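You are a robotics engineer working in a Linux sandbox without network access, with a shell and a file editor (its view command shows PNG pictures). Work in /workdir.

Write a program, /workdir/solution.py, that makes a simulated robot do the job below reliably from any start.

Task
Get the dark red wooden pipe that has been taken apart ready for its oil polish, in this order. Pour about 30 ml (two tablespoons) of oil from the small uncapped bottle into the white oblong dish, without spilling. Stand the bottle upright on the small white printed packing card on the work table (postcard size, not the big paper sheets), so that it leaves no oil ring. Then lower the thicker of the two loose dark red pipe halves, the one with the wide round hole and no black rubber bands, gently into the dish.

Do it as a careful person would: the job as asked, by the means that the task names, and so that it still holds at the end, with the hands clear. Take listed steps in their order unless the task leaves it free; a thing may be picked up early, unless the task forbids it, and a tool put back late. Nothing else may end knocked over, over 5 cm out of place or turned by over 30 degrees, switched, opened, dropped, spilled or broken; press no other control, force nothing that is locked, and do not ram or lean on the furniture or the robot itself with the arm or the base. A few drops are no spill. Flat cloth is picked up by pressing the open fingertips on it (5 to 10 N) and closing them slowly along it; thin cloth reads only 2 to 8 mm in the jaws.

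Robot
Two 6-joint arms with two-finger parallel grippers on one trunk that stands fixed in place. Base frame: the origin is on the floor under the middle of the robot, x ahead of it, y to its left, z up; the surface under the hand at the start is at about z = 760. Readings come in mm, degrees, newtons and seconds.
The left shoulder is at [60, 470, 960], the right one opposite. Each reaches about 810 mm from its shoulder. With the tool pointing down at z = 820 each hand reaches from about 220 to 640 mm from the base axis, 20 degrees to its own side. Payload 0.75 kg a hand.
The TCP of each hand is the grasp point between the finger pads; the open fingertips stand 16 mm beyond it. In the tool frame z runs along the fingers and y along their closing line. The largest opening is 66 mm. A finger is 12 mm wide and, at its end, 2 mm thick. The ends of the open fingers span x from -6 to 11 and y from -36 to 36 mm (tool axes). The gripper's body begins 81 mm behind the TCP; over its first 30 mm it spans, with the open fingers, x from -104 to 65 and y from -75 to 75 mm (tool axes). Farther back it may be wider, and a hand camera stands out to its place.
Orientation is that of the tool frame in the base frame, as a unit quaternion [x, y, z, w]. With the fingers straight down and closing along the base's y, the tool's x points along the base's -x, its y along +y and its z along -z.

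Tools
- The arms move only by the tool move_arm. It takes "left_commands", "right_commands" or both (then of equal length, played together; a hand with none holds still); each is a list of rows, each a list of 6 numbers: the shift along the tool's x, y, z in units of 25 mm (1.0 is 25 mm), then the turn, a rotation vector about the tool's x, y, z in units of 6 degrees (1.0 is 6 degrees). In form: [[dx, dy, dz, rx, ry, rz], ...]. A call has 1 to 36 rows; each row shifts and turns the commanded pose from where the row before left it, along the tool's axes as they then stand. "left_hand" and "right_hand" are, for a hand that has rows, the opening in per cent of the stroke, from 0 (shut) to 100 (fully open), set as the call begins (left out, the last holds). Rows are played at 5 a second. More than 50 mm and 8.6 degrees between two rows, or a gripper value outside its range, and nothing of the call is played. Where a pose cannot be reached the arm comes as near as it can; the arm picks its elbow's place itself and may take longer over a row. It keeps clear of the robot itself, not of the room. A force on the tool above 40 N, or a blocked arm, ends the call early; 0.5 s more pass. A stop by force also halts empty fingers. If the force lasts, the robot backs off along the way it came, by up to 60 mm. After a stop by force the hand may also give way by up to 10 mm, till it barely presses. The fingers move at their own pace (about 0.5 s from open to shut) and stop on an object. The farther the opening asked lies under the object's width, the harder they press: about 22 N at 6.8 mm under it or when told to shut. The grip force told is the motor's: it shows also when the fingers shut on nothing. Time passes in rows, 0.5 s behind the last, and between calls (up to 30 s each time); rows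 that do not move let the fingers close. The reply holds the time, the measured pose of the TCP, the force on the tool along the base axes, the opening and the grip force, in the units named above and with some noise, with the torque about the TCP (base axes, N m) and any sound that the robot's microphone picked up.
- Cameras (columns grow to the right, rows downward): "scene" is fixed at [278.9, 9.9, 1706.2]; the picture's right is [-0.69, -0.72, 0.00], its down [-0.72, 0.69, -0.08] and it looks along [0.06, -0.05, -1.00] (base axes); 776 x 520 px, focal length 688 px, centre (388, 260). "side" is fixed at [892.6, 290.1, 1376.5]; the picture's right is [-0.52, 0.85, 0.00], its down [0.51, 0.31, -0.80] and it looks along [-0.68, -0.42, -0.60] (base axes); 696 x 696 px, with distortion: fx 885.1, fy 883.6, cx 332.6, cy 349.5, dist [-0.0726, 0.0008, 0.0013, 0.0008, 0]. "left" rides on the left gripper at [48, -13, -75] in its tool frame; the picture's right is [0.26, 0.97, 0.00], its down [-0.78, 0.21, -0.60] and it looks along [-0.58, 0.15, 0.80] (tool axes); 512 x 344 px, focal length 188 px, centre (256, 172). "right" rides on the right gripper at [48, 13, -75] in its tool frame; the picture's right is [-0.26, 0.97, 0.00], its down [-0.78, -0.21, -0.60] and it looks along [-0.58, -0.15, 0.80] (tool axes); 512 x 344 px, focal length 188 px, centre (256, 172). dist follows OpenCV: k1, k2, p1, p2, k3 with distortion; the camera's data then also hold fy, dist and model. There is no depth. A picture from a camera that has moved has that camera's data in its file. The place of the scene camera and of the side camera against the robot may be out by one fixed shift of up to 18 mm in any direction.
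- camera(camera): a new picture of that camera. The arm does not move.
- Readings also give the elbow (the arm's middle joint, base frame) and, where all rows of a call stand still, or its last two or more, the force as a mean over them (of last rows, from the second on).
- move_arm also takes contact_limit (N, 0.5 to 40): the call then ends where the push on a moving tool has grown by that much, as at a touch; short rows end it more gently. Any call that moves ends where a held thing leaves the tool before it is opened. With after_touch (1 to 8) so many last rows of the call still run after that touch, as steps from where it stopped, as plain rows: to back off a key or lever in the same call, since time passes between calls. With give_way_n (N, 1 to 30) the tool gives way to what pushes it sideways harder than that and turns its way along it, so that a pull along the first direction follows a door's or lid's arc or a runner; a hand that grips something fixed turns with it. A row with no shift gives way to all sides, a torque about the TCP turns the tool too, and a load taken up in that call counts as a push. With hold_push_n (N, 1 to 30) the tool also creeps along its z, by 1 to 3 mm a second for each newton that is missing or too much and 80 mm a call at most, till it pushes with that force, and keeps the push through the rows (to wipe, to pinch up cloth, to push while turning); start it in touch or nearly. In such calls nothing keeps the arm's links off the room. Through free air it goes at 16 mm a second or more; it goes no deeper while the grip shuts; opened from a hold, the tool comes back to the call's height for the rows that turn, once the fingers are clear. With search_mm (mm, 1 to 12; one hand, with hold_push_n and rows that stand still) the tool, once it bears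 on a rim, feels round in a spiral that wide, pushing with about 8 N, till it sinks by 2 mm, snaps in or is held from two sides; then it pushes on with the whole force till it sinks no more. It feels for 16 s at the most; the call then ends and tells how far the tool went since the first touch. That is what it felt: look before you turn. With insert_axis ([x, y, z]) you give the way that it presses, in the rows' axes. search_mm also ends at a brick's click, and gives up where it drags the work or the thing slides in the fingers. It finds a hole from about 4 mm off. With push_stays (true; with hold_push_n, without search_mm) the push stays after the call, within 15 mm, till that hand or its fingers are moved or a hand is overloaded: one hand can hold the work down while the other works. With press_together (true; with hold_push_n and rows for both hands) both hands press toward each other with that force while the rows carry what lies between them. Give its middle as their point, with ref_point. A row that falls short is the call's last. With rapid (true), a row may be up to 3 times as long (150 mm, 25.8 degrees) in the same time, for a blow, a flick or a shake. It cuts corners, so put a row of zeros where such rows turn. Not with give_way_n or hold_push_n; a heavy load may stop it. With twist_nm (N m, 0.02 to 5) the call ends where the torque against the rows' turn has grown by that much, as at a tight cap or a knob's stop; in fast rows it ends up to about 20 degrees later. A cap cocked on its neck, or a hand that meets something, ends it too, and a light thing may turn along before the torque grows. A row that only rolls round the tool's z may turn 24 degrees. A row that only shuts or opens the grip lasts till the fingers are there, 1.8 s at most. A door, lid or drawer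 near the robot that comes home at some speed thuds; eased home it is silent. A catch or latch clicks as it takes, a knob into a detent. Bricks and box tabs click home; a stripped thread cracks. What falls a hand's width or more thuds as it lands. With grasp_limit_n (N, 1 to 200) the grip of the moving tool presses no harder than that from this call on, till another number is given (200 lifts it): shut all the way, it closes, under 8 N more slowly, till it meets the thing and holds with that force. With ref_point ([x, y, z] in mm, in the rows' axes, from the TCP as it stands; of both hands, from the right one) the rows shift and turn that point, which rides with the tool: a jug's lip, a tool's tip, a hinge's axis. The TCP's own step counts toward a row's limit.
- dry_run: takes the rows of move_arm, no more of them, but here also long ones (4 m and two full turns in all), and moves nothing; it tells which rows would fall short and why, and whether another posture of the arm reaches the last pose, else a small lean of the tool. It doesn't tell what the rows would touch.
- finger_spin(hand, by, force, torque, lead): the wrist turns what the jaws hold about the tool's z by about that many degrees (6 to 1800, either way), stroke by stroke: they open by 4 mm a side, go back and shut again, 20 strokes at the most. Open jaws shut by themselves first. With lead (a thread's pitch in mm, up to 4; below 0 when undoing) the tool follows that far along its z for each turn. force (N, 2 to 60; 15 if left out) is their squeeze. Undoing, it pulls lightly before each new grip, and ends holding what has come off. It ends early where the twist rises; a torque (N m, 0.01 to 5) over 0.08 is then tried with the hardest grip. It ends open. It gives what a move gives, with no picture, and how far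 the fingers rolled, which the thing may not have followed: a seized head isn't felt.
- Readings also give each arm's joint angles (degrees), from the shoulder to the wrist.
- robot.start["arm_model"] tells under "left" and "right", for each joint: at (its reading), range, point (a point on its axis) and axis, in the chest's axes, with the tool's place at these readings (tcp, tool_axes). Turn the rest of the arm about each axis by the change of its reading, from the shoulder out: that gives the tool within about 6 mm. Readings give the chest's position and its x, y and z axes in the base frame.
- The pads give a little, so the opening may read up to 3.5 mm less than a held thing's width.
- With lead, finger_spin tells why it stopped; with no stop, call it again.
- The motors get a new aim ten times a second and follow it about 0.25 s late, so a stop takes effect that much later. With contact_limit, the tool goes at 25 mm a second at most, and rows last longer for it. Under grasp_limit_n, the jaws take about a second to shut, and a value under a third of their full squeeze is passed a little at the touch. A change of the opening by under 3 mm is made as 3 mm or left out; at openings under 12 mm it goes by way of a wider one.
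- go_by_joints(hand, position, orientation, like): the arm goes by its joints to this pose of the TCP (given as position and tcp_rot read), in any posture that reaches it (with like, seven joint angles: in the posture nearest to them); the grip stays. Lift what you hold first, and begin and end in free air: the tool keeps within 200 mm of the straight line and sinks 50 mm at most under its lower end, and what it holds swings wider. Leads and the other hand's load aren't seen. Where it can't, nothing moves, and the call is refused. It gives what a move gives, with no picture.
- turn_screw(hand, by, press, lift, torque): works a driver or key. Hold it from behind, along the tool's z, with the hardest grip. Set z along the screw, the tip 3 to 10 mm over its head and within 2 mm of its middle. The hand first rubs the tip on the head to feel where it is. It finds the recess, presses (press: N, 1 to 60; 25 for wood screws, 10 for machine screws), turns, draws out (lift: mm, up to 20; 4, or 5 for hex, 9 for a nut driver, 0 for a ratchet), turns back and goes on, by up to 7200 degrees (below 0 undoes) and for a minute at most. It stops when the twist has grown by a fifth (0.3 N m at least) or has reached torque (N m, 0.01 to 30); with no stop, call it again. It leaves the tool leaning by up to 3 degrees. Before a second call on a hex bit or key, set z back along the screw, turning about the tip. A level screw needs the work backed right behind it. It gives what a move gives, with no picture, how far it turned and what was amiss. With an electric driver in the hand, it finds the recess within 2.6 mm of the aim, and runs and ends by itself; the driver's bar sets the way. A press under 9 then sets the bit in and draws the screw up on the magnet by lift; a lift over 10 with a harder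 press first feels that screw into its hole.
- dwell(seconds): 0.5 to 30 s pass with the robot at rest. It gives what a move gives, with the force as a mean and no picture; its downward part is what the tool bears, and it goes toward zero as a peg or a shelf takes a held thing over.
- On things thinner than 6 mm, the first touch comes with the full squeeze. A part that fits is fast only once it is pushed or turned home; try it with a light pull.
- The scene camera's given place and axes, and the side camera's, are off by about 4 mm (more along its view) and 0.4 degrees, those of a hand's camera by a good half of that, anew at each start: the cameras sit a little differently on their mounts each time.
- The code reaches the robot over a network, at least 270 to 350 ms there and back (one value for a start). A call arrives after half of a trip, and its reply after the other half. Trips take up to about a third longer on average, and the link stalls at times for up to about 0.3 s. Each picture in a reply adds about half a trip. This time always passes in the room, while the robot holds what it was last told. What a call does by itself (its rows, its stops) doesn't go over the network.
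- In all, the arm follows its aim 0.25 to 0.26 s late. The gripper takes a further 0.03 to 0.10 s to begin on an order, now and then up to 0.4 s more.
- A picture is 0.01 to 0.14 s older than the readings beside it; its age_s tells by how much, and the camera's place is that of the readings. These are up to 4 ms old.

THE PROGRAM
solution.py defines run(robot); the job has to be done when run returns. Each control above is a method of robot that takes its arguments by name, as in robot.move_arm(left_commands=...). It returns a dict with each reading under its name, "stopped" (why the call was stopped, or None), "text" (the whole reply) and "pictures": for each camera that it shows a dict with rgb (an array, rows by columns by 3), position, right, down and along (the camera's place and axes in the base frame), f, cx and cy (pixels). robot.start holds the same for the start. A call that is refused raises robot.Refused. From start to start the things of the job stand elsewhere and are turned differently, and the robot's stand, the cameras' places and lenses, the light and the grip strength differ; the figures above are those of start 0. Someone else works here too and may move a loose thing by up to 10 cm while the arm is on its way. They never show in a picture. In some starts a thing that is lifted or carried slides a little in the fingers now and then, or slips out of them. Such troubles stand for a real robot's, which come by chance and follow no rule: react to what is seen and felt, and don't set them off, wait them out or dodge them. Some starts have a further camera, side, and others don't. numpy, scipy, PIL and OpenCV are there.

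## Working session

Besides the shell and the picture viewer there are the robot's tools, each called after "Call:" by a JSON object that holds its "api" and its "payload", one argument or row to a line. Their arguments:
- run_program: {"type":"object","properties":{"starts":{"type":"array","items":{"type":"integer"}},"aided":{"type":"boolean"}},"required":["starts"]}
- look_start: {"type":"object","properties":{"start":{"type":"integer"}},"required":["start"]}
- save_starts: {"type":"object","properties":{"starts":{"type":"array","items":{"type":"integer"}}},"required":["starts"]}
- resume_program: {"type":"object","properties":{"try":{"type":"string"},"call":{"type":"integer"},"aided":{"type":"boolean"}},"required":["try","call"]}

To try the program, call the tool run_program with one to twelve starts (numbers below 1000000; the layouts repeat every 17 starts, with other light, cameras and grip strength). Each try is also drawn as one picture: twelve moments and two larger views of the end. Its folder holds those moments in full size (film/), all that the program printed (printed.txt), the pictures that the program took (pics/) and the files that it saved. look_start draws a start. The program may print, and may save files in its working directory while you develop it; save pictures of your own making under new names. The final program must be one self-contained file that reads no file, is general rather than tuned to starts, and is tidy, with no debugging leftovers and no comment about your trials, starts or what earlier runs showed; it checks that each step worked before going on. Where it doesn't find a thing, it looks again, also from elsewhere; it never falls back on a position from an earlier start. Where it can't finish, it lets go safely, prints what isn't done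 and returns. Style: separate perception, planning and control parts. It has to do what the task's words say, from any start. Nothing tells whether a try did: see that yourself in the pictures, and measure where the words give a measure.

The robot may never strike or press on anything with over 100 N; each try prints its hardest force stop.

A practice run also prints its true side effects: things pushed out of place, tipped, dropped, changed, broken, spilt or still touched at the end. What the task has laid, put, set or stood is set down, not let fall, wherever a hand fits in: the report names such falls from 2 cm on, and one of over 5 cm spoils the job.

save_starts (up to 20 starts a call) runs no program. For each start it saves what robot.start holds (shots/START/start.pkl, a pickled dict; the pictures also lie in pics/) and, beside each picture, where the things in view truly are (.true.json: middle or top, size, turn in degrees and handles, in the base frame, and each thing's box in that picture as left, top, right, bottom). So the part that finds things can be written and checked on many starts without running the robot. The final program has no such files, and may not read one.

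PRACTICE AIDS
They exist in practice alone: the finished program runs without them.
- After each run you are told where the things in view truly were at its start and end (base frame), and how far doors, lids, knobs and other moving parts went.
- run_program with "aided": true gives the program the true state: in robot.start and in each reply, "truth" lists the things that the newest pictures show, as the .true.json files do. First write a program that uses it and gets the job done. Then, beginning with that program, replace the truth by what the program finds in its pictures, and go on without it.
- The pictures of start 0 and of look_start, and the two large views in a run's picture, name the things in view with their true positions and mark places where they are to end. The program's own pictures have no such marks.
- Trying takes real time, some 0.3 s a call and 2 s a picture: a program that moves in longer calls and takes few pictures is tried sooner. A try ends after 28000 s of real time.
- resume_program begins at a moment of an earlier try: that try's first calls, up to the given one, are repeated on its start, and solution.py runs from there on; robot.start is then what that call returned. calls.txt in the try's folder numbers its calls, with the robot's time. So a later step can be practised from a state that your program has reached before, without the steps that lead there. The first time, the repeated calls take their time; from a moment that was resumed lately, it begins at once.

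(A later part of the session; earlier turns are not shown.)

```bash
cd /workdir; ls; ls src dev runs; cat src/a_base.py
```

```text
dev
pics
runs
shots
solution.py
src
start0
viz
dev:
__pycache__
crop.py
geo.py
h.py
held.pkl
kin.py
mont.py
per.py
poses.pkl
t1.py
t2.py
t3.py
t4.py

runs:
002_start0
003_start0
004_start0
004_start15
004_start5
005_start0
006_start0
007_start0

src:
a_base.py
b_perception.py
"""Oil a wooden pipe: pour 30 ml into the dish, stand the bottle on the card, lay the pipe bowl in the dish.

The file has three parts. Perception fits the known shapes of the things to the pictures, and with
them the errors of the arms' joint readings. Planning picks grips, spots and paths that keep clear
of everything. Control moves the arms, and checks each step before it goes on.
Lengths are in mm, angles in radians, places in the robot's base frame.
"""
import itertools
from collections import namedtuple

import cv2
import numpy as np
from scipy import ndimage
from scipy.spatial.transform import Rotation

DEG = np.pi / 180
UP = np.array([0.0, 0.0, 1.0])
HANDS = ("left", "right")

OIL_WANTED = 30.0          # ml
PUDDLE_DEPTH = 2.2         # the depth to which the oil spreads on a flat floor
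TABLE_Z = 760.0

DISH_HALF = (112.0, 55.0)
DISH_FLOOR_HALF = (100.0, 43.5)
DISH_FLOOR_Z, DISH_RIM_Z = 4.0, 17.0
CARD_HALF = (63.5, 38.0)
CARD_Z = 1.3
BOTTLE_RADIUS, BOTTLE_HEIGHT, SHOULDER_Z = 23.0, 123.0, 90.0
OIL_RADIUS, OIL_BOTTOM_Z = 21.8, 2.0
RING_RADIUS, RING_Z, LIP_RADIUS = 12.0, 107.5, 10.0
BOWL_HALF = (22.5, 13.0)   # a wedge, tall at its -x end, where the hole is
BOWL_TALL, BOWL_LOW = 35.0, 22.0
HOLE_X, HOLE_RADIUS = -8.0, 7.5


class Failure(Exception):
    """A step that cannot be done or did not work."""


def unit(v):
    v = np.asarray(v, float)
    return v / np.maximum(np.linalg.norm(v, axis=-1, keepdims=True), 1e-12)


def turn(rotvec):
    return cv2.Rodrigues(np.asarray(rotvec, float))[0]


def yawed(angle):
    return turn(UP * angle)


def rotvec(matrix):
    return Rotation.from_matrix(matrix).as_rotvec()


class Pose(namedtuple("Pose", "p R")):
    """A place and an orientation; the columns of R are the frame's axes."""

    def apply(self, points):
        return np.asarray(points, float) @ self.R.T + self.p

    def inverse(self):
        return Pose(-self.R.T @ self.p, self.R.T)

    def __matmul__(self, other):
        return Pose(self.apply(other.p), self.R @ other.R)

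    def shifted(self, by):
        return Pose(self.p + by, self.R)


def nudge(six):
    return Pose(np.asarray(six[:3], float), turn(six[3:]))


def read_pose(reading, hand):
    return Pose(np.array(reading[hand + "_position"], float),
                Rotation.from_quat(reading[hand + "_tcp_rot"]).as_matrix())


class Chain:
    """The kinematics of one arm."""

    def __init__(self, start, hand):
        model = start["arm_model"][hand]
        chest = Pose(np.array(start["chest position"], float), np.array(start["chest axes"], float).T)
        limits = np.radians(model["range"])
        self.hand = hand
        self.moving = np.flatnonzero(limits[:, 1] > limits[:, 0])
        self.limits = limits[self.moving]
        self.zero = np.radians(model["at"])[self.moving]
        self.points = chest.apply(np.array(model["point"])[self.moving])
        self.axes = unit(np.array(model["axis"])[self.moving] @ chest.R.T)
        self.tool = Pose(chest.apply(model["tcp"]),
                         Rotation.from_matrix(chest.R @ np.array(model["tool_axes"]).T).as_matrix())
        self.shoulder = self.points[1]

    def read(self, reading):
        return np.radians(reading[self.hand + "_joint angles"])[self.moving]

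    def links(self, q):
        """The tool's pose, and a point and the direction of each joint's axis."""
        pose, points, axes = Pose(np.zeros(3), np.eye(3)), [], []
        for point, axis, angle in zip(self.points, self.axes, q - self.zero):
            points.append(pose.apply(point))
            axes.append(pose.R @ axis)
            step = turn(axis * angle)
            pose = pose @ Pose(point - step @ point, step)
        return pose @ self.tool, np.array(points), np.array(axes)

    def pose(self, q):
        return self.links(q)[0]
```

```bash
cd /workdir; cat src/b_perception.py
```

```text
# ======================================================================================
# Perception
# ======================================================================================

# An edge is seen in a colour channel, as a step down towards its outer side or as a line of some
# width; "full" is the contrast that counts as certain. Each part of a shape is checked by itself.
Look = namedtuple("Look", "channel sign width full")
Edge = namedtuple("Edge", "points along outward look part")

RIM_LINE = Look("light", 1, 2.4, 0.03)
CARD_STEP = Look("light", 1, 0, 0.02)
PRINTED_LINE = Look("light", -1, 1.0, 0.03)
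WOOD_STEP = Look("green", -1, 0, 0.25)
RING_LINE = Look("bright_red", -1, 3.2, 0.25)
OIL_STEP = Look("yellow", 1, 0, 0.25)


def straight_edge(a, b, outward, look, part, spacing):
    a, b = np.array(a, float), np.array(b, float)
    count = max(2, int(np.linalg.norm(b - a) / spacing))
    points = a + np.outer((np.arange(count) + 0.5) / count, b - a)
    return Edge(points, np.tile(unit(b - a), (count, 1)), np.tile(unit(outward), (count, 1)), look, part)


def round_edge(centre, radius, angles, look, part):
    outward = np.column_stack([np.cos(angles), np.sin(angles), 0 * angles])
    return Edge(centre + radius * outward, np.cross(UP, outward), outward, look, part)


def rectangle_edges(half, corner, z, look, part, middle=(0, 0)):
    edges = []
    for k in range(4):
        out, run = half[k % 2], half[1 - k % 2] - corner
        side = Pose(np.array([*middle, z], float), yawed(k * np.pi / 2))
        edges.append(straight_edge(*side.apply([[out, -run, 0], [out, run, 0]]), side.R[:, 0], look,
                                   part and f"{part} {k}", 5))
    return edges


def dish_edges(eye):
    edges = rectangle_edges((DISH_HALF[0] - 2.7, DISH_HALF[1] - 3.0), 13, DISH_RIM_Z, RIM_LINE, "side")
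    for edge in edges:
        bulge = 1.2 * (1 - np.linspace(-1, 1, len(edge.points)) ** 2)
        edge.points[:] += bulge[:, None] * edge.outward
    return edges


def card_edges(eye):
    return rectangle_edges(CARD_HALF, 1, CARD_Z, CARD_STEP, "side")


def bowl_corners():
    return np.array([[sx * BOWL_HALF[0], sy * BOWL_HALF[1], top * (BOWL_LOW if sx > 0 else BOWL_TALL)]
                     for sx in (-1, 1) for sy in (-1, 1) for top in (0, 1)])


def bowl_top(x, y):
    z = (BOWL_TALL + BOWL_LOW) / 2 - (BOWL_TALL - BOWL_LOW) * x / (2 * BOWL_HALF[0])
    return np.column_stack(np.broadcast_arrays(x, y, z))


def bowl_edges(eye):
    """The wedge's outline as seen from the eye, and the rim of its hole."""
    corners = bowl_corners()
    faces = [(0, 1, 3, 2), (4, 6, 7, 5), (0, 4, 5, 1), (2, 3, 7, 6), (0, 2, 6, 4), (1, 5, 7, 3)]
    normals = [unit(np.cross(corners[f[1]] - corners[f[0]], corners[f[2]] - corners[f[1]])) for f in faces]
    facing = [normal @ (eye - corners[face[0]]) > 0 for face, normal in zip(faces, normals)]
    edges = []
    for i, j in itertools.combinations(range(6), 2):
        ends = sorted(set(faces[i]) & set(faces[j]))
        if len(ends) == 2 and facing[i] != facing[j]:
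            edges.append(straight_edge(*corners[ends], normals[i] + normals[j], WOOD_STEP, "outline", 3))
    if normals[5] @ unit(eye - corners[1]) > 0.4:
        hole = round_edge([HOLE_X, 0, 0], HOLE_RADIUS, np.arange(14) * np.pi / 7, WOOD_STEP, "hole")
        edges.append(hole._replace(points=bowl_top(hole.points[:, 0], hole.points[:, 1])))
    return edges


def bottle_edges(eye):
    """The black ring on the neck and, from the side, the outline of the oil under the label."""
    edges = [round_edge(UP * RING_Z, RING_RADIUS, np.arange(28) * np.pi / 14, RING_LINE, "ring")]
    distance, bearing = np.hypot(*eye[:2]), np.arctan2(eye[1], eye[0])
    if distance > max(1.5 * OIL_RADIUS, 0.5 * eye[2]):
        half = np.arccos(OIL_RADIUS / distance)
        foot = round_edge(UP * OIL_BOTTOM_Z, OIL_RADIUS, bearing + np.linspace(-0.9, 0.9, 14) * half, OIL_STEP, "oil")
        edges.append(foot._replace(outward=unit(foot.outward - UP)))
        for angle in (bearing - half, bearing + half):
            out = yawed(angle)[:, 0]
            edges.append(straight_edge(OIL_RADIUS * out + 4 * UP, OIL_RADIUS * out + 18 * UP, out, OIL_STEP, "oil", 2))
    return edges


SHAPES = {"dish": dish_edges, "card": card_edges, "bowl": bowl_edges, "bottle": bottle_edges}


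def finger_corners(opening, side):
    sections = [(17, -7, 8, 4), (-35, -20, 20, 22), (-81, -32, 32, 34)]
    return np.array([[x, side * (opening / 2 + y), z] for z, low, high, thick in sections
                     for x in (low, high) for y in (0, thick)], float)


class Picture:
    """One picture with its lens, the camera's place as told, and its colour channels."""

    def __init__(self, camera, data):
        self.camera = camera
        self.told = Pose(np.array(data["position"], float), Rotation.from_matrix(
            np.column_stack([data["right"], data["down"], data["along"]])).as_matrix())
        self.focal = np.array([data["f"], data.get("fy", data["f"])], float)
        self.centre = np.array([data["cx"], data["cy"]], float) - 0.5
        self.distortion = data.get("dist")
        rgb = data["rgb"].astype(np.float32)
        red, green, blue = np.moveaxis(np.log(rgb + 12), 2, 0)
        self.channels = {"light": np.log(rgb.mean(2) + 12), "bright_red": red, "green": green,
                         "red": red - green, "yellow": (red + green) / 2 - blue}
        light = self.channels["light"]
        black = (light < np.percentile(light, 90) - 0.85) & (self.channels["red"] < 0.15) & (self.channels["yellow"] < 0.2)
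        black = cv2.morphologyEx(black.astype(np.uint8), cv2.MORPH_OPEN, np.ones((9, 9), np.uint8))
        self.blocked = cv2.dilate(black, np.ones((5, 5), np.uint8)).astype(np.float32)

    def project(self, eye, points):
        local = (np.asarray(points, float) - eye.p) @ eye.R
        x, y = np.moveaxis(local[..., :2] / np.maximum(local[..., 2:], 1e-2), -1, 0)
        if self.distortion is not None:
            k1, k2, p1, p2, k3 = self.distortion
            rr = np.minimum(x * x + y * y, 3.0)
            gain = 1 + rr * (k1 + rr * (k2 + rr * k3))
            x, y = (x * gain + 2 * p1 * x * y + p2 * (rr + 2 * x * x),
                    y * gain + p1 * (rr + 2 * y * y) + 2 * p2 * x * y)
        return np.stack([x, y], -1) * self.focal + self.centre

    def sample(self, image, pixels):
        """The values of a channel (or any image of this size) at the pixels; NaN outside."""
        image = self.channels[image] if isinstance(image, str) else image
        grid = np.clip(pixels, -1e4, 1e4).reshape(len(pixels), -1, 2).astype(np.float32)
        values = cv2.remap(image, grid, None, cv2.INTER_LINEAR, borderMode=cv2.BORDER_CONSTANT, borderValue=np.nan)
        return values.reshape(pixels.shape[:-1])

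    def shadow(self, eye, corners):
        """The mask of the pixels that a convex body covers."""
        mask = np.zeros(self.blocked.shape, np.float32)
        ahead = corners[(corners - eye.p) @ eye.R[:, 2] > 3]
        if len(ahead) > 2:
            hull = cv2.convexHull(np.clip(self.project(eye, ahead), -5000, 5000).astype(np.int32))
            cv2.fillConvexPoly(mask, hull, 1.0)
        return mask

    def edge_peaks(self, eye, edge, reach):
        """Looks across an edge: each point's pixel, its normal, and the peaks' strengths and places."""
        pixels = self.project(eye, edge.points)
        along = unit(self.project(eye, edge.points + edge.along) - pixels)
        normals = along[:, ::-1] * [1, -1]
        scale = ((self.project(eye, edge.points + edge.outward) - pixels) * normals).sum(1)
        normals = normals * np.where(scale < 0, -1, 1)[:, None]
        offsets = np.arange(-2 * reach - 20, 2 * reach + 21) / 2
        grid = (pixels[:, None, None] + offsets[:, None, None] * normals[:, None, None]
                + np.array([-1.0, 0.0, 1.0])[:, None] * along[:, None, None])
        profile = edge.look.sign * self.sample(edge.look.channel, grid).mean(2)
        if edge.look.width:
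            smooth = ndimage.gaussian_filter1d(profile, 1.2, axis=1, truncate=2.5)
            size = self.focal[0] / np.maximum((edge.points - eye.p) @ eye.R[:, 2], 20)
            size = size if edge.look is RING_LINE else np.abs(scale)
            gap = np.clip(np.round(2 * edge.look.width * size), 3, 16).astype(int)[:, None]
            index = np.arange(len(offsets))
            rises = [smooth - np.take_along_axis(smooth, np.clip(index + way * gap, 0, index[-1]), 1) for way in (-1, 1)]
            least = np.minimum(*rises)
            response = 0.7 * least + 0.15 * (rises[0] + rises[1]) * (least > 0)
        else:
            response = -4 * ndimage.gaussian_filter1d(profile, 1.8, axis=1, order=1, truncate=3)
        response = np.nan_to_num(response)
        before, here, after = response[:, 19:-21], response[:, 20:-20], response[:, 21:-19]
        strength = np.clip(1.2 * here / edge.look.full - 0.2, 0, 1) * (here >= before) * (here > after)
        fine = np.clip(0.5 * (before - after) / np.minimum(before - 2 * here + after, -1e-9), -1, 1)
        return pixels, normals, strength, offsets[20:-20] + fine / 2


def best_shift(strength, slopes, reach):
    """The whitened change of state that puts the most edge points on peaks, by an annealed random search."""
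    random = np.random.default_rng(0)
    left, sizes, right = np.linalg.svd(slopes, full_matrices=False)
    spreads = sizes / np.sqrt(len(slopes))
    keep = spreads > 0.1
    if not keep.any():
        return np.zeros(slopes.shape[1])
    basis, spreads = (left * sizes)[:, keep], spreads[keep]
    tolerance = max(2.0, 0.5 * spreads[0])
    tries = np.vstack([0 * spreads, 1.2 * random.standard_normal((6000, keep.sum()))])
    for _ in range(7):
        steps = np.arange(-int(2 * tolerance), int(2 * tolerance) + 1) / (2 * tolerance)
        reward = ndimage.grey_dilation(strength, structure=-steps[None] ** 2, mode="constant")
        reward = np.pad(reward, ((0, 0), (1, 1))).astype(np.float32)
        index = np.clip(np.rint(2 * (tries @ basis.T + reach)).astype(int) + 1, 0, reward.shape[1] - 1)
        scores = reward[np.arange(len(slopes)), index].sum(1) - 0.5 * (tries ** 2).sum(1)
        best = tries[np.argsort(-scores)[:100]]
        tolerance = max(1.5, 0.65 * tolerance)
        jitter = random.standard_normal((2500, keep.sum())) * np.minimum(0.5, 0.5 * tolerance / spreads)
        tries = np.vstack([best, np.repeat(best, 25, axis=0) + jitter])
    return best[0] @ right[keep]


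class World:
    """A Kalman filter over the things' places and the errors of the joints' readings and of the cameras."""

    JOINT_ERRORS = np.array([0.9, 1.4, 2.0, 2.8, 2.8, 2.4]) * DEG
    JOINT_PLAY = np.array([0.05, 0.08, 0.08, 0.15, 0.15, 0.2]) * DEG

    def __init__(self, start, chains):
        self.chains = chains
        spreads = {"table": [3.0], "scene": [10.0] * 3 + [0.4 * DEG] * 3}
        for hand in HANDS:
            spreads[hand] = self.JOINT_ERRORS
            spreads[hand + " mount"] = [1.8] * 3 + [0.25 * DEG] * 3
        for name in SHAPES:
            spreads[name] = [1.0] * 3
            spreads[name + " in hand"] = [1.0] * 6
        ends = np.cumsum([len(s) for s in spreads.values()])
        self.slot = {key: np.arange(end - len(s), end) for (key, s), end in zip(spreads.items(), ends)}
        self.x = np.zeros(ends[-1])
        self.cov = np.diag(np.concatenate(list(spreads.values())) ** 2)
        self.placed = set()
        self.held = {}
        self.reading = start
        self.mounts = {hand: read_pose(start, hand).inverse() @ Picture(hand, start["pictures"][hand]).told
                       for hand in HANDS}
        for hand in HANDS:
            slopes = self._slopes(lambda x: self.tool(hand, x).p, self.x, [hand])
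            self.cov = np.linalg.inv(np.linalg.inv(self.cov) + slopes.T @ slopes / 7.0 ** 2)

    @property
    def table(self):
        return TABLE_Z + self.x[self.slot["table"]][0]

    def joint_errors(self, hand):
        return self.x[self.slot[hand]]

    def opening(self, hand):
        return self.reading[hand + "_grip_width"]

    def tool(self, hand, x=None, read=None):
        """Where the tool truly is."""
        x, chain = self.x if x is None else x, self.chains[hand]
        q = chain.read(self.reading)
        return chain.pose(q + x[self.slot[hand]]) @ chain.pose(q).inverse() @ (read or read_pose(self.reading, hand))

    def eye(self, picture, x=None):
        """Where the camera truly was."""
        x, camera = self.x if x is None else x, picture.camera
        if camera not in HANDS:
            return picture.told @ nudge(x[self.slot[camera]])
        return self.tool(camera, x, picture.told) @ nudge(x[self.slot[camera + " mount"]])

    def in_hand(self, name, x=None):
        return self.held[name][1] @ nudge((self.x if x is None else x)[self.slot[name + " in hand"]])

    def pose(self, name, x=None):
        x = self.x if x is None else x
        if name in self.held:
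            return self.tool(self.held[name][0], x) @ self.in_hand(name, x)
        px, py, yaw = x[self.slot[name]]
        floor = TABLE_Z + x[self.slot["table"]][0] + self.floors.get(name, 0.0)
        return Pose(np.array([px, py, floor]), yawed(yaw))

    floors = {}

    def _reset(self, key, values, spreads):
        slot = self.slot[key]
        self.x[slot] = values
        self.cov[slot, :] = self.cov[:, slot] = 0
        self.loosen(key, spreads)

    def loosen(self, key, spreads):
        self.cov[self.slot[key], self.slot[key]] += np.square(spreads)

    def place(self, name, x, y, yaw, floor=0.0, spread=15.0):
        self.held.pop(name, None)
        self.placed.add(name)
        self.floors = {**self.floors, name: floor}
        self._reset(name, [x, y, yaw], [spread, spread, 4 * DEG])

    def take(self, name, hand):
        self.held[name] = (hand, self.tool(hand).inverse() @ self.pose(name))
        self._reset(name + " in hand", 0, [0.5] * 3 + [0.3 * DEG] * 3)

    def release(self, name, floor):
        pose = self.pose(name)
        self.place(name, *pose.p[:2], np.arctan2(pose.R[1, 0], pose.R[0, 0]), floor, spread=4.0)

    def _slopes(self, function, x, keys):
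        value = function(x)
        slopes = np.zeros((len(value), len(x)))
        for i in np.concatenate([self.slot[key] for key in keys]):
            step = np.zeros(len(x))
            step[i] = 1e-4
            slopes[:, i] = (function(x + step) - value) / 1e-4
        return slopes

    def bottle_corners(self, x=None):
        angles = np.arange(12) * np.pi / 6
        rounds = [(BOTTLE_RADIUS, 0), (BOTTLE_RADIUS, SHOULDER_Z), (RING_RADIUS, BOTTLE_HEIGHT)]
        return self.pose("bottle", x).apply(np.vstack([round_edge(UP * z, r + 1, angles, None, "").points for r, z in rounds]))

    def hidden(self, picture, name, x=None):
        """The mask of the pixels where the named thing may be hidden."""
        eye, mask = self.eye(picture, x), picture.blocked.copy() * (name != "bottle" or picture.camera not in HANDS)
        if picture.camera in HANDS:
            tool = self.tool(picture.camera, x)
            for side in (-1, 1):
                mask += picture.shadow(eye, tool.apply(finger_corners(self.opening(picture.camera), side)))
        if name in ("dish", "card"):
            if "bottle" in self.placed:
                mask += picture.shadow(eye, self.bottle_corners(x))
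            if "bowl" in self.placed:
                mask += picture.shadow(eye, self.pose("bowl", x).apply(bowl_corners()))
        return mask

    def _survey(self, picture, names, x, reach, root):
        """The visible edge points of the things at state x, the peaks near them, and their slopes."""
        eye, found = self.eye(picture, x), []
        for name in names:
            pose, hidden = self.pose(name, x), self.hidden(picture, name, x)
            for edge in SHAPES[name](pose.inverse().apply(eye.p)):
                visible = picture.sample(hidden, picture.project(eye, pose.apply(edge.points))) < 0.5
                if visible.any():
                    found.append((name, edge._replace(points=edge.points[visible], along=edge.along[visible],
                                                      outward=edge.outward[visible])))
        if not found:
            return None

        def pixels_at(state):
            poses, camera = {name: self.pose(name, state) for name in names}, self.eye(picture, state)
            return picture.project(camera, np.vstack([poses[name].apply(edge.points) for name, edge in found])).ravel()

        keys = ["table", picture.camera] + [picture.camera + " mount"] * (picture.camera in HANDS)
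        for name in names:
            keys += [name + " in hand", self.held[name][0]] if name in self.held else [name]
        slopes = (self._slopes(pixels_at, x, keys) @ root).reshape(-1, 2, len(x))
        if reach is None:
            reach = int(np.clip(3 * np.percentile(np.linalg.norm(slopes, axis=2), 90), 5, 60))
        peaks = []
        for name, edge in found:
            pose = self.pose(name, x)
            peaks.append(picture.edge_peaks(eye, edge._replace(
                points=pose.apply(edge.points), along=edge.along @ pose.R.T, outward=edge.outward @ pose.R.T), reach))
        pixels, normals, strength, places = (np.vstack(column) for column in zip(*peaks))
        parts = [(name, edge.part) for name, edge in found for _ in edge.points]
        self.debug = (pixels, normals)
        return np.einsum("ij,ijk->ik", normals, slopes), strength, places, parts, reach

    def _fit(self, picture, names):
        """The state that fits the picture best, its covariance, and which edge points it explains."""
        root = np.linalg.cholesky(self.cov)
        z = np.zeros(len(self.x))
        for reach in (None, 6, 3, 2):
            survey = self._survey(picture, names, self.x + root @ z, reach, root)
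            if survey is None:
                return self.x, self.cov, [], []
            slopes, strength, places, parts, used = survey
            if reach is None:
                z = best_shift(strength, slopes, used)
                continue
            rows, change = np.arange(len(slopes)), np.zeros(len(z))
            for _ in range(4):
                misses = places - (slopes @ change)[:, None]
                nearest = (strength / (1 + (misses / (0.4 * reach)) ** 2)).argmax(1)
                miss = misses[rows, nearest]
                weights = strength[rows, nearest] / (1 + (miss / (0.5 * reach)) ** 2) ** 2
                information = slopes.T @ (slopes * weights[:, None]) + np.eye(len(z))
                change += np.linalg.solve(information, slopes.T @ (weights * miss) - z - change)
            z = z + change
        explained = (strength[rows, nearest] > 0.25) & (np.abs(miss) < 1.3)
        self.debug = self.debug + (explained, miss, z)
        return self.x + root @ z, root @ np.linalg.inv(information) @ root.T, parts, explained

    @staticmethod
    def _verdict(name, parts, explained):
        """True: the thing is where it is thought to be. False: it is not. None: too little of it is in view."""
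        hits = {}
        for (owner, part), hit in zip(parts, explained):
            if owner == name:
                hits.setdefault(part, []).append(hit)
        shown = {part: np.mean(values) for part, values in hits.items() if len(values) >= 8}
        if not shown:
            return None
        if name in ("dish", "card"):
            ways = [[share for part, share in shown.items() if int(part[-1]) % 2 == way] for way in (0, 1)]
            if any(shares and max(shares) < 0.4 for shares in ways):
                return False
            return True if all(ways) else None
        return min(shown.values()) > 0.3 and max(shown.values()) > 0.55

    def observe(self, picture, names):
        """Takes in a picture of the named things, and gives the verdict on each."""
        if picture.camera in HANDS:
            self.loosen(picture.camera, self.JOINT_PLAY)
        verdicts, names = {}, [name for name in names if name in self.placed]
        while names:
            x, cov, parts, explained = self._fit(picture, names)
            verdicts.update({name: self._verdict(name, parts, explained) for name in names})
            if all(verdicts[name] is not False for name in names):
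                if any(verdicts[name] for name in names):
                    self.x, self.cov = x, (cov + cov.T) / 2
                break
            names = [name for name in names if verdicts[name] is not False]
        return verdicts
```

```bash
cd /workdir; cat dev/h.py; cat dev/per.py; cat dev/t4.py; cat dev/geo.py; cat dev/kin.py
```

```text
import numpy as np, pickle, cv2
from scipy.spatial.transform import Rotation as Rot
from kin import *
np.set_printoptions(precision=1,suppress=True,linewidth=160)
class H:
    def __init__(s,robot):
        s.robot=robot; s.r=robot.start; s.log=[]; s.truth=robot.start.get('truth')
        s.cmd={h:s.pose(h) for h in('left','right')}
    def pose(s,h):
        return np.array(s.r[h+'_position'],float),Rot.from_quat(s.r[h+'_tcp_rot']).as_matrix()
    def thing(s,n):
        return [t for t in s.truth if t['name'].startswith(n)][0]
    def rows(s,h,way,step,deg):
        p,R=s.cmd[h]; out=[]
        for p1,R1 in way:
            p1=np.array(p1,float)
            rv=Rot.from_matrix(R.T@R1).as_rotvec()
            n=max(1,int(np.ceil(max(np.linalg.norm(p1-p)/step,np.degrees(np.linalg.norm(rv))/deg))))
            d=(p1-p)/n; dR=Rot.from_rotvec(rv/n).as_matrix()
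            for i in range(n):
                out.append([*(R.T@d/25),*(np.degrees(rv)/n/6)]); R=R@dR
            p,R=p1,R1
        s.cmd[h]=(p,R)
        return [[float(x) for x in r] for r in out]
    def move(s,left=None,right=None,step=25,deg=6,settle=2,tag='',**kw):
        rows={h:s.rows(h,w,step,deg) for h,w in(('left',left),('right',right)) if w is not None}
        n=max(len(r) for r in rows.values())+settle
        for h in rows: rows[h]+= [[0.]*6]*(n-len(rows[h]))
        for i in range(0,n,36):
            r=s.robot.move_arm(**{h+'_commands':rows[h][i:i+36] for h in rows},**kw)
            s.r=r
            if r['stopped']:
                print('STOPPED',r['stopped'])
                for h in rows: s.cmd[h]=s.pose(h)
                break
        s.show(tag,rows)
        s.log.append(('move',tag,{k:v for k,v in s.r.items()},dict(s.cmd)))
        return s.r
    def show(s,tag,hands):
        for h in hands:
            p,R=s.pose(h); pc,Rc=s.cmd[h]
            extra=[l for l in s.r['text'].split('\n') if not l.startswith(('left_','right_','chest','t:','left joints','right joints'))]
            print(f"{tag} t={s.r['t']} {h} p={p} err={p-pc} rot={np.degrees(Rot.from_matrix(R@Rc.T).as_rotvec())} F={s.r[h+'_contact_force']} w={s.r[h+'_grip_width']} g={s.r[h+'_grip_force']} q={s.r[h+'_joint angles']}",extra or '')
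    def cam(s,c,tag=''):
        r=s.robot.camera(camera=c)
        s.truth=r.get('truth')
        s.log.append(('cam',tag,c,r['pictures'][c],s.truth,{k:v for k,v in s.r.items() if k!='pictures'}))
        return r['pictures'][c]
    def save(s):
        pickle.dump(s.log,open('log.pkl','wb'))
from scipy.optimize import least_squares
KEEP=[0,1,3,4,5,6]
class H2(H):
    def __init__(s,robot,start=None,off=None):
        super().__init__(robot)
        s.ch={h:Chain(start or robot.start,h) for h in('left','right')}
        s.off={h:np.radians((off or {}).get(h,[0]*6)) for h in s.ch}
        s.q={h:s.ch[h].ik(*s.cmd[h],s.joints(h))[0] for h in s.ch}
        s.f=open('dbg.txt','w')
    def joints(s,h): return np.radians(np.array(s.r[h+'_joint angles'])[KEEP])
    def true(s,h,q=None): return s.ch[h].fk((s.joints(h) if q is None else q)+s.off[h])
    def planar(s,h,fun,q0=None):
        q0=s.q[h] if q0 is None else q0; idx=[0,1,2,4,5]
        def full(x): q=np.zeros(6); q[idx]=x; return q
        lim=s.ch[h].lim[idx]
        o=least_squares(lambda x:fun(*s.true(h,full(x))),np.clip(q0[idx],lim[:,0]+.01,lim[:,1]-.01),bounds=lim.T)
        if o.cost>.1: print('IK miss',o.cost)
        return full(o.x)
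    def at(s,h,p,pitch,q0=None):
        return s.planar(h,lambda P,R:np.r_[P-p,200*(np.arctan2(-R[2,2],-R[2,0])-np.radians(pitch)),200*R[2,1]],q0)
    def jrows(s,h,qs,step,deg):
        way=[]; q=s.q[h]
        for q1 in qs:
            (p0,R0),(p1,R1)=s.ch[h].fk(q),s.ch[h].fk(q1)
            n=max(1,int(np.ceil(1.1*max(np.linalg.norm(p1-p0)/step,np.degrees(Rot.from_matrix(R0.T@R1).magnitude())/deg,np.degrees(np.abs(q1-q).max())/deg))))
            way+=[s.ch[h].fk(q+(q1-q)*(i+1)/n) for i in range(n)]; q=q1
        s.q[h]=q
        return way
    def go(s,left=None,right=None,step=25,deg=6,**kw):
        w={h:s.jrows(h,qs,step,deg) for h,qs in(('left',left),('right',right)) if qs is not None}
        return s.move(**w,step=49,deg=8.5,**kw)
    def show(s,tag,hands):
        for h in hands:
            p,R=s.true(h); pc,Rc=s.true(h,s.q[h])
            extra=[l for l in s.r['text'].split('\n') if not l.startswith(('left_','right_','chest','t:','left joints','right joints'))]
            print(f"{tag} t={s.r['t']} {h[0]} p={p} err={p-pc} dq={np.degrees(s.joints(h)-s.q[h])} F={s.r[h+'_contact_force']} w={s.r[h+'_grip_width']} g={s.r[h+'_grip_force']} q={np.degrees(s.q[h]).round(0)}",extra or '',file=s.f,flush=True)
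OFF={0:{'right':[-1,-.1,-.1,3.4,0,-1.9],'left':[-.8,-.2,0,1,1.8,.9]},5:{'right':[.5,1.2,-1.6,-2.3,2.2,0],'left':[-.8,1.1,-1.3,1.7,3,.1]},15:{'right':[.4,-1.4,2.4,1.1,-3,-2.6],'left':[0,-1.6,2.4,3.1,-2.8,1.2]}}
def pourq(h,base_t,axis_t,xy,zlip,tilt,side,pitch,q0):
    def f(P,R):
        a=R@axis_t; top=P+R@base_t+123*a
        tl=np.arccos(a[2]); dn=np.array([0,0,-1.])+a*a[2]
        lip=top+11*dn/max(np.linalg.norm(dn),.2)
        hz=unit(R[:,2]*[1,1,0]); lat=np.cross([0,0,1.],hz)
        ang=np.arctan2(side*a@lat*1.0,a[2]) if tilt<20 else tl
        return np.r_[lip-[xy[0],xy[1],zlip],200*(ang-np.radians(tilt)),200*(np.arcsin(-R[2,2])-np.radians(pitch))]
    q0=q0.copy()
    if tilt>=20: q0[5]=-side*np.radians(tilt)
    return h.planar('right',f,q0)
import numpy as np, cv2, copy
from scipy.spatial.transform import Rotation as Rot
from scipy import ndimage as ndi
TABLE=760.
def rz(a):
    c,s=np.cos(a),np.sin(a); return np.array([[c,-s,0],[s,c,0],[0,0,1.]])
class View:
    def __init__(s,p):
        s.rgb=p['rgb'].astype(np.float32); s.c=np.array(p['position'],float)
        s.R=Rot.from_matrix(np.column_stack([p['right'],p['down'],p['along']])).as_matrix()
        s.f=np.array([p['f'],p.get('fy',p['f'])]); s.mid=np.array([p['cx'],p['cy']])-.5; s.dist=p.get('dist')
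        s.grey=s.rgb.mean(2)
        s.log=np.log(s.grey+12)
        r,g,b=np.moveaxis(s.rgb,2,0)
        s.red=np.log((r+12)/(g+12))
    def moved(s,x):
        v=copy.copy(s); v.c=s.c+x[:3]; v.R=Rot.from_rotvec(x[3:6]).as_matrix()@s.R; return v
    def proj(s,P):
        X=(np.asarray(P,float)-s.c)@s.R
        z=np.maximum(X[...,2],1.)
        x=X[...,0]/z; y=X[...,1]/z
        if s.dist is not None:
            k1,k2,p1,p2,k3=s.dist; r2=np.minimum(x*x+y*y,3); g=1+k1*r2+k2*r2**2+k3*r2**3
            x,y=x*g+2*p1*x*y+p2*(r2+2*x*x),y*g+p1*(r2+2*y*y)+2*p2*x*y
        return np.stack([x,y],-1)*s.f+s.mid
    def sample(s,img,uv,fill=np.nan):
        sh=uv.shape[:-1]; m=np.clip(uv,-1e4,1e4).reshape(sh[0],-1,2).astype(np.float32)
        return cv2.remap(img,m,None,cv2.INTER_LINEAR,borderMode=cv2.BORDER_CONSTANT,borderValue=(fill,)*3).reshape(sh+img.shape[2:])
    def plan(s,img,xy,yaw,z,size,res):
        u,v=np.meshgrid(*[(np.arange(int(n/res))-(int(n/res)-1)/2)*res for n in size])
        P=np.stack([u,v,u*0],-1)@rz(yaw).T+[xy[0],xy[1],z]
        return s.sample(img,s.proj(P)),P
def outline(hx,hy,r,z,step=5,bulge=0):
    P=[];N=[]
    for k in range(4):
        a,b=(hx,hy) if k%2==0 else (hy,hx); Q=rz(k*np.pi/2)
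        n=int(2*(b-r)/step)
        for t in (np.arange(n)+.5)/n*2-1:
            P.append(Q@[a+bulge*(1-t*t),t*(b-r),z]); N.append(Q[:,0])
        m=int(r*np.pi/2/step)
        for t in (np.arange(m)+.5)/max(m,1)*np.pi/2:
            d=np.array([np.cos(t),np.sin(t),0]); P.append(Q@(np.array([a-r,b-r,z])+r*d)); N.append(Q@d)
    N=np.array(N)
    return np.array(P),N
def rect_score(resp,hx,hy,trim,res,ax):
    pass
def find_rect(view,kind,centre,size,yaws,res=1.5):
    best=[]
    for yaw in yaws:
        z=TABLE+(17 if kind=='dish' else 1)
        I,P=view.plan(view.log,centre,yaw,z,(size,size),res)
        I=ndi.gaussian_filter(I,0.8)
        def band(M,w,h,dx,dy):
            B=cv2.blur(M,(max(1,int(w/res)),max(1,int(h/res))),borderType=cv2.BORDER_CONSTANT)
            return cv2.warpAffine(B,np.array([[1,0,-dx/res],[0,1,-dy/res]]),B.shape[::-1])
        def clip(M,c): return np.clip(np.nan_to_num(M)/c,-1,1).astype(np.float32)
        if kind=='dish':
            k=2
            rx=clip(np.minimum(I-np.roll(I,k,1),I-np.roll(I,-k,1))+0.5*(2*I-np.roll(I,k,1)-np.roll(I,-k,1))*0,0.03); ry=clip(np.minimum(I-np.roll(I,k,0),I-np.roll(I,-k,0)),0.03)
            rx=cv2.dilate(np.maximum(rx,0),np.ones((1,3),np.uint8)); ry=cv2.dilate(np.maximum(ry,0),np.ones((3,1),np.uint8))
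            S=[band(rx,1,80,sx*110,0) for sx in(-1,1)]+[band(ry,95,1,sx*48,sy*53) for sx in(-1,1) for sy in(-1,1)]
            S=np.mean(np.sqrt(np.maximum(S,0)+.02),0)
        else:
            gx=clip(np.roll(I,-1,1)-np.roll(I,1,1),0.02); gy=clip(np.roll(I,-1,0)-np.roll(I,1,0),0.02)
            S=[-sx*band(gx,3,70,sx*63.5,0) for sx in(-1,1)]+[-sy*band(gy,120,3,0,sy*38) for sy in(-1,1)]
            dark=np.maximum(clip(np.minimum(np.roll(I,5,0),np.roll(I,-5,0))-I,0.15),0)
            text=np.maximum(*[np.min([band(dark,24,5,dx,sy*27) for dx in(-25,0,25)],0) for sy in(-1,1)])
            S=np.mean(S,0)+text
        i=np.unravel_index(np.argmax(S),S.shape)
        best.append((S[i],*P[i][:2],yaw))
    best.sort(reverse=True)
    return best
def edges(view,img,P,N,kind,reach,T=None,width=1.2):
    """P points, N outward normals. returns pixel target, pixel normal, weight"""
    if T is None: T=np.cross([0,0,1.],N)
    uv=view.proj(P); t=view.proj(P+T)-uv; sc=np.linalg.norm(t,axis=1); t/=sc[:,None]+1e-9
    n=np.stack([t[:,1],-t[:,0]],1); o=((view.proj(P+N)-uv)*n).sum(1); n*=np.sign(o)[:,None]
    s=np.arange(-reach-5,reach+5.01,.5)
    G=uv[:,None,None]+s[None,:,None,None]*n[:,None,None]+np.array([-1.5,-.5,.5,1.5])[None,None,:,None]*t[:,None,None]
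    prof=view.sample(img,G).mean(2)
    ok=np.isfinite(prof).all(1); prof=np.nan_to_num(prof)
    if kind=='step': resp=-ndi.gaussian_filter1d(prof,1.8,order=1,axis=1)*4
    else:
        g=ndi.gaussian_filter1d(prof,1.2,axis=1)*(1 if kind=='ridge' else -1)
        k=np.clip(np.round(np.abs(o)*width*2*2),3,9).astype(int)[:,None]; idx=np.arange(len(s))[None]
        a=g-np.take_along_axis(g,np.clip(idx-k,0,len(s)-1),1); b=g-np.take_along_axis(g,np.clip(idx+k,0,len(s)-1),1)
        resp=np.minimum(a,b)*.7+.15*(a+b)*(np.minimum(a,b)>0)
    peak=(resp>=np.roll(resp,1,1))&(resp>=np.roll(resp,-1,1))&(np.abs(s)<=reach)
    val=np.where(peak,np.minimum(resp,0.06)*(1-.4*(s/reach)**2),-1)
    j=np.clip(val.argmax(1),1,len(s)-2); i=np.arange(len(P))
    a,b,c=resp[i,j-1],resp[i,j],resp[i,j+1]
    d=s[j]+.5*np.clip(.5*(a-c)/np.minimum(a-2*b+c,-1e-9),-1,1)
    w=np.clip((val[i,j]-.004)/.02,0,1)*ok
    return uv+d[:,None]*n,n,w
def solve(fun,x0,w,sig,scale,iters=6):
    x=x0.copy()
    for it in range(iters):
        r=fun(x); J=np.stack([(fun(x+np.eye(len(x))[k]*sig[k]*1e-3)-r)/1e-3 for k in range(len(x))],1)
        W=w/(1+(r/scale)**2)**2/ .7**2
        Hm=J.T@(J*W[:,None])+np.eye(len(x))
        x=x-sig*np.linalg.solve(Hm,J.T@(W*r)+x/sig)
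    return x,np.linalg.inv(Hm)*np.outer(sig,sig),fun(x)
DISH=outline(109.3,52,13,17,bulge=1.2)
CARD=outline(63.5,38,0,1.3)
def place(P,pose): return P@rz(pose[2]).T+[pose[0],pose[1],TABLE]
import sys,pickle,time; sys.path.insert(0,'/workdir/dev')
exec(open('/workdir/src/a_base.py').read()+open('/workdir/src/b_perception.py').read())
from mont import mont
np.set_printoptions(precision=1,suppress=True,linewidth=170)
NAMES={'dish':'oblong dish','card':'packing card','bowl':'padauk pipe bowl','bottle':'bottle of mineral oil'}
def draw(w,pic,data,z=2):
    im=cv2.resize(data['rgb'][:,:,::-1],None,fx=z,fy=z,interpolation=cv2.INTER_CUBIC)
    if len(w.debug)>2:
        for u,g in zip(w.debug[0],w.debug[2]): cv2.circle(im,tuple(np.rint((u+.5)*z*8-4).astype(int)),8,(0,200,0) if g else (0,0,255),-1,cv2.LINE_AA,3)
    if pic.camera in HANDS:
        for s in(-1,1):
            m=pic.shadow(w.eye(pic),w.tool(pic.camera).apply(finger_corners(w.opening(pic.camera),s)))
            for c in cv2.findContours(m.astype(np.uint8),0,1)[0]: cv2.polylines(im,[c*z],True,(255,0,255),1)
    return im
if __name__=='__main__':
  for run in sys.argv[1:]:
    st=pickle.load(open(f"/workdir/shots/{run.split('start')[1]}/start.pkl",'rb'))
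    L=pickle.load(open(f'/workdir/runs/{run}/log.pkl','rb')); cs=[l for l in L if l[0]=='cam']
    w=World(st,{h:Chain(st,h) for h in HANDS}); truth={t['name']:t for t in cs[0][4]}
    for n,k in NAMES.items(): w.place(n,*truth[k]['centre'][:2],truth[k]['yaw']*DEG)
    ims=[]
    for l in cs:
        w.reading=l[5]; pic=Picture(l[2],l[3]); t0=time.time()
        v=w.observe(pic,list(SHAPES))
        print(l[2],''.join({True:'+',False:'X',None:'.'}[v[n]] for n in SHAPES),len(w.debug)>2 and (int(w.debug[2].sum()),len(w.debug[2]),round(float(np.linalg.norm(w.debug[4])),1)),np.degrees(w.x[w.slot[l[2]]]) if l[2]!='scene' else '',np.array([w.pose(n).p[:2]-truth[k]['centre'][:2] for n,k in NAMES.items()]).ravel(),round(w.table,1),round(time.time()-t0,1))
        ims.append(draw(w,pic,l[3]))
    pickle.dump((w,ims),open('/tmp/w.pkl','wb'))
    for i,im in enumerate(ims): cv2.imwrite(f'/workdir/viz/f{i}.png',im)
import numpy as np, cv2, pickle, json
from scipy.spatial.transform import Rotation as Rot
class Cam:
    def __init__(s,p):
        s.rgb=p['rgb']; s.c=np.array(p['position'],float)
        s.R=Rot.from_matrix(np.column_stack([p['right'],p['down'],p['along']])).as_matrix()
        s.f=p['f']; s.fy=p.get('fy',p['f']); s.cx=p['cx']; s.cy=p['cy']; s.dist=p.get('dist')
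    def proj(s,P):
        X=(np.asarray(P,float)-s.c)@s.R
        x=X[...,0]/X[...,2]; y=X[...,1]/X[...,2]
        if s.dist is not None:
            k1,k2,p1,p2,k3=s.dist; r2=x*x+y*y; g=1+k1*r2+k2*r2**2+k3*r2**3
            x,y=x*g+2*p1*x*y+p2*(r2+2*x*x),y*g+p1*(r2+2*y*y)+2*p2*x*y
        return np.stack([s.cx+s.f*x-.5,s.cy+s.fy*y-.5],-1)
    def ortho(s,cx,cy,yaw,z,w,h,res):
        u,v=np.meshgrid((np.arange(int(w/res))+.5)*res-w/2,(np.arange(int(h/res))+.5)*res-h/2)
        c,n=np.cos(np.radians(yaw)),np.sin(np.radians(yaw))
        uv=s.proj(np.stack([cx+c*u+n*v,cy+n*u-c*v,u*0+z],-1)).astype(np.float32)
        return cv2.remap(s.rgb,uv[...,0],uv[...,1],cv2.INTER_CUBIC)
def shot(s,c):
    d=pickle.load(open(f'/workdir/shots/{s}/start.pkl','rb'))
    t=json.load(open(f'/workdir/shots/{s}/pics/000_{c}.true.json'))['things']
    return d['pictures'].get(c),{x['name']:x for x in t}
import numpy as np
from scipy.spatial.transform import Rotation as Rot
def unit(v):
    v=np.asarray(v,float); return v/np.linalg.norm(v)
class Chain:
    def __init__(s, start, hand):
        m=start['arm_model'][hand]
        keep=[0,1,3,4,5,6]
        A=np.array(start['chest axes']).T; o=np.array(start['chest position'])
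        s.at=np.radians(np.array(m['at'])[keep]); s.lim=np.radians(np.array(m['range'])[keep])
        s.pt=np.array(m['point'])[keep]@A.T+o
        ax=np.array(m['axis'])[keep]@A.T; s.ax=ax/np.linalg.norm(ax,axis=1)[:,None]
        s.p0=A@np.array(m['tcp'])+o
        s.R0=Rot.from_matrix(A@np.array(m['tool_axes']).T).as_matrix()
    def fk(s,q,full=False):
        R=np.eye(3); t=np.zeros(3); pts=[];axs=[]
        for i in range(6):
            pts.append(R@s.pt[i]+t); axs.append(R@s.ax[i])
            Ri=Rot.from_rotvec(s.ax[i]*(q[i]-s.at[i])).as_matrix()
            t=R@(s.pt[i]-Ri@s.pt[i])+t; R=R@Ri
        p=R@s.p0+t; Rt=R@s.R0
        if full: return p,Rt,np.array(pts),np.array(axs)
        return p,Rt
    def ik(s,p,R,q0):
        q=np.array(q0,float)
        for it in range(100):
            pp,RR,pts,axs=s.fk(q,True)
            e=np.r_[p-pp,200*Rot.from_matrix(R@RR.T).as_rotvec()]
            if np.linalg.norm(e)<0.05: break
            J=np.vstack([np.cross(axs,pp-pts).T,200*axs.T])
            dq=J.T@np.linalg.solve(J@J.T+25*np.eye(6),e)
            dq*=min(1,0.3/np.abs(dq).max())
            q=np.clip(q+dq,s.lim[:,0],s.lim[:,1])
        return q,np.linalg.norm(e)
def toolR(az,pitch,roll=0):
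    """az: heading of the fingers; pitch: below horizontal (90 = down)"""
    a,p=np.radians([az,pitch])
    z=np.array([np.cos(a)*np.cos(p),np.sin(a)*np.cos(p),-np.sin(p)])
    y=np.array([-np.sin(a),np.cos(a),0]); x=np.cross(y,z)
    return np.column_stack([x,y,z])@Rot.from_rotvec([0,0,np.radians(roll)]).as_matrix()
```

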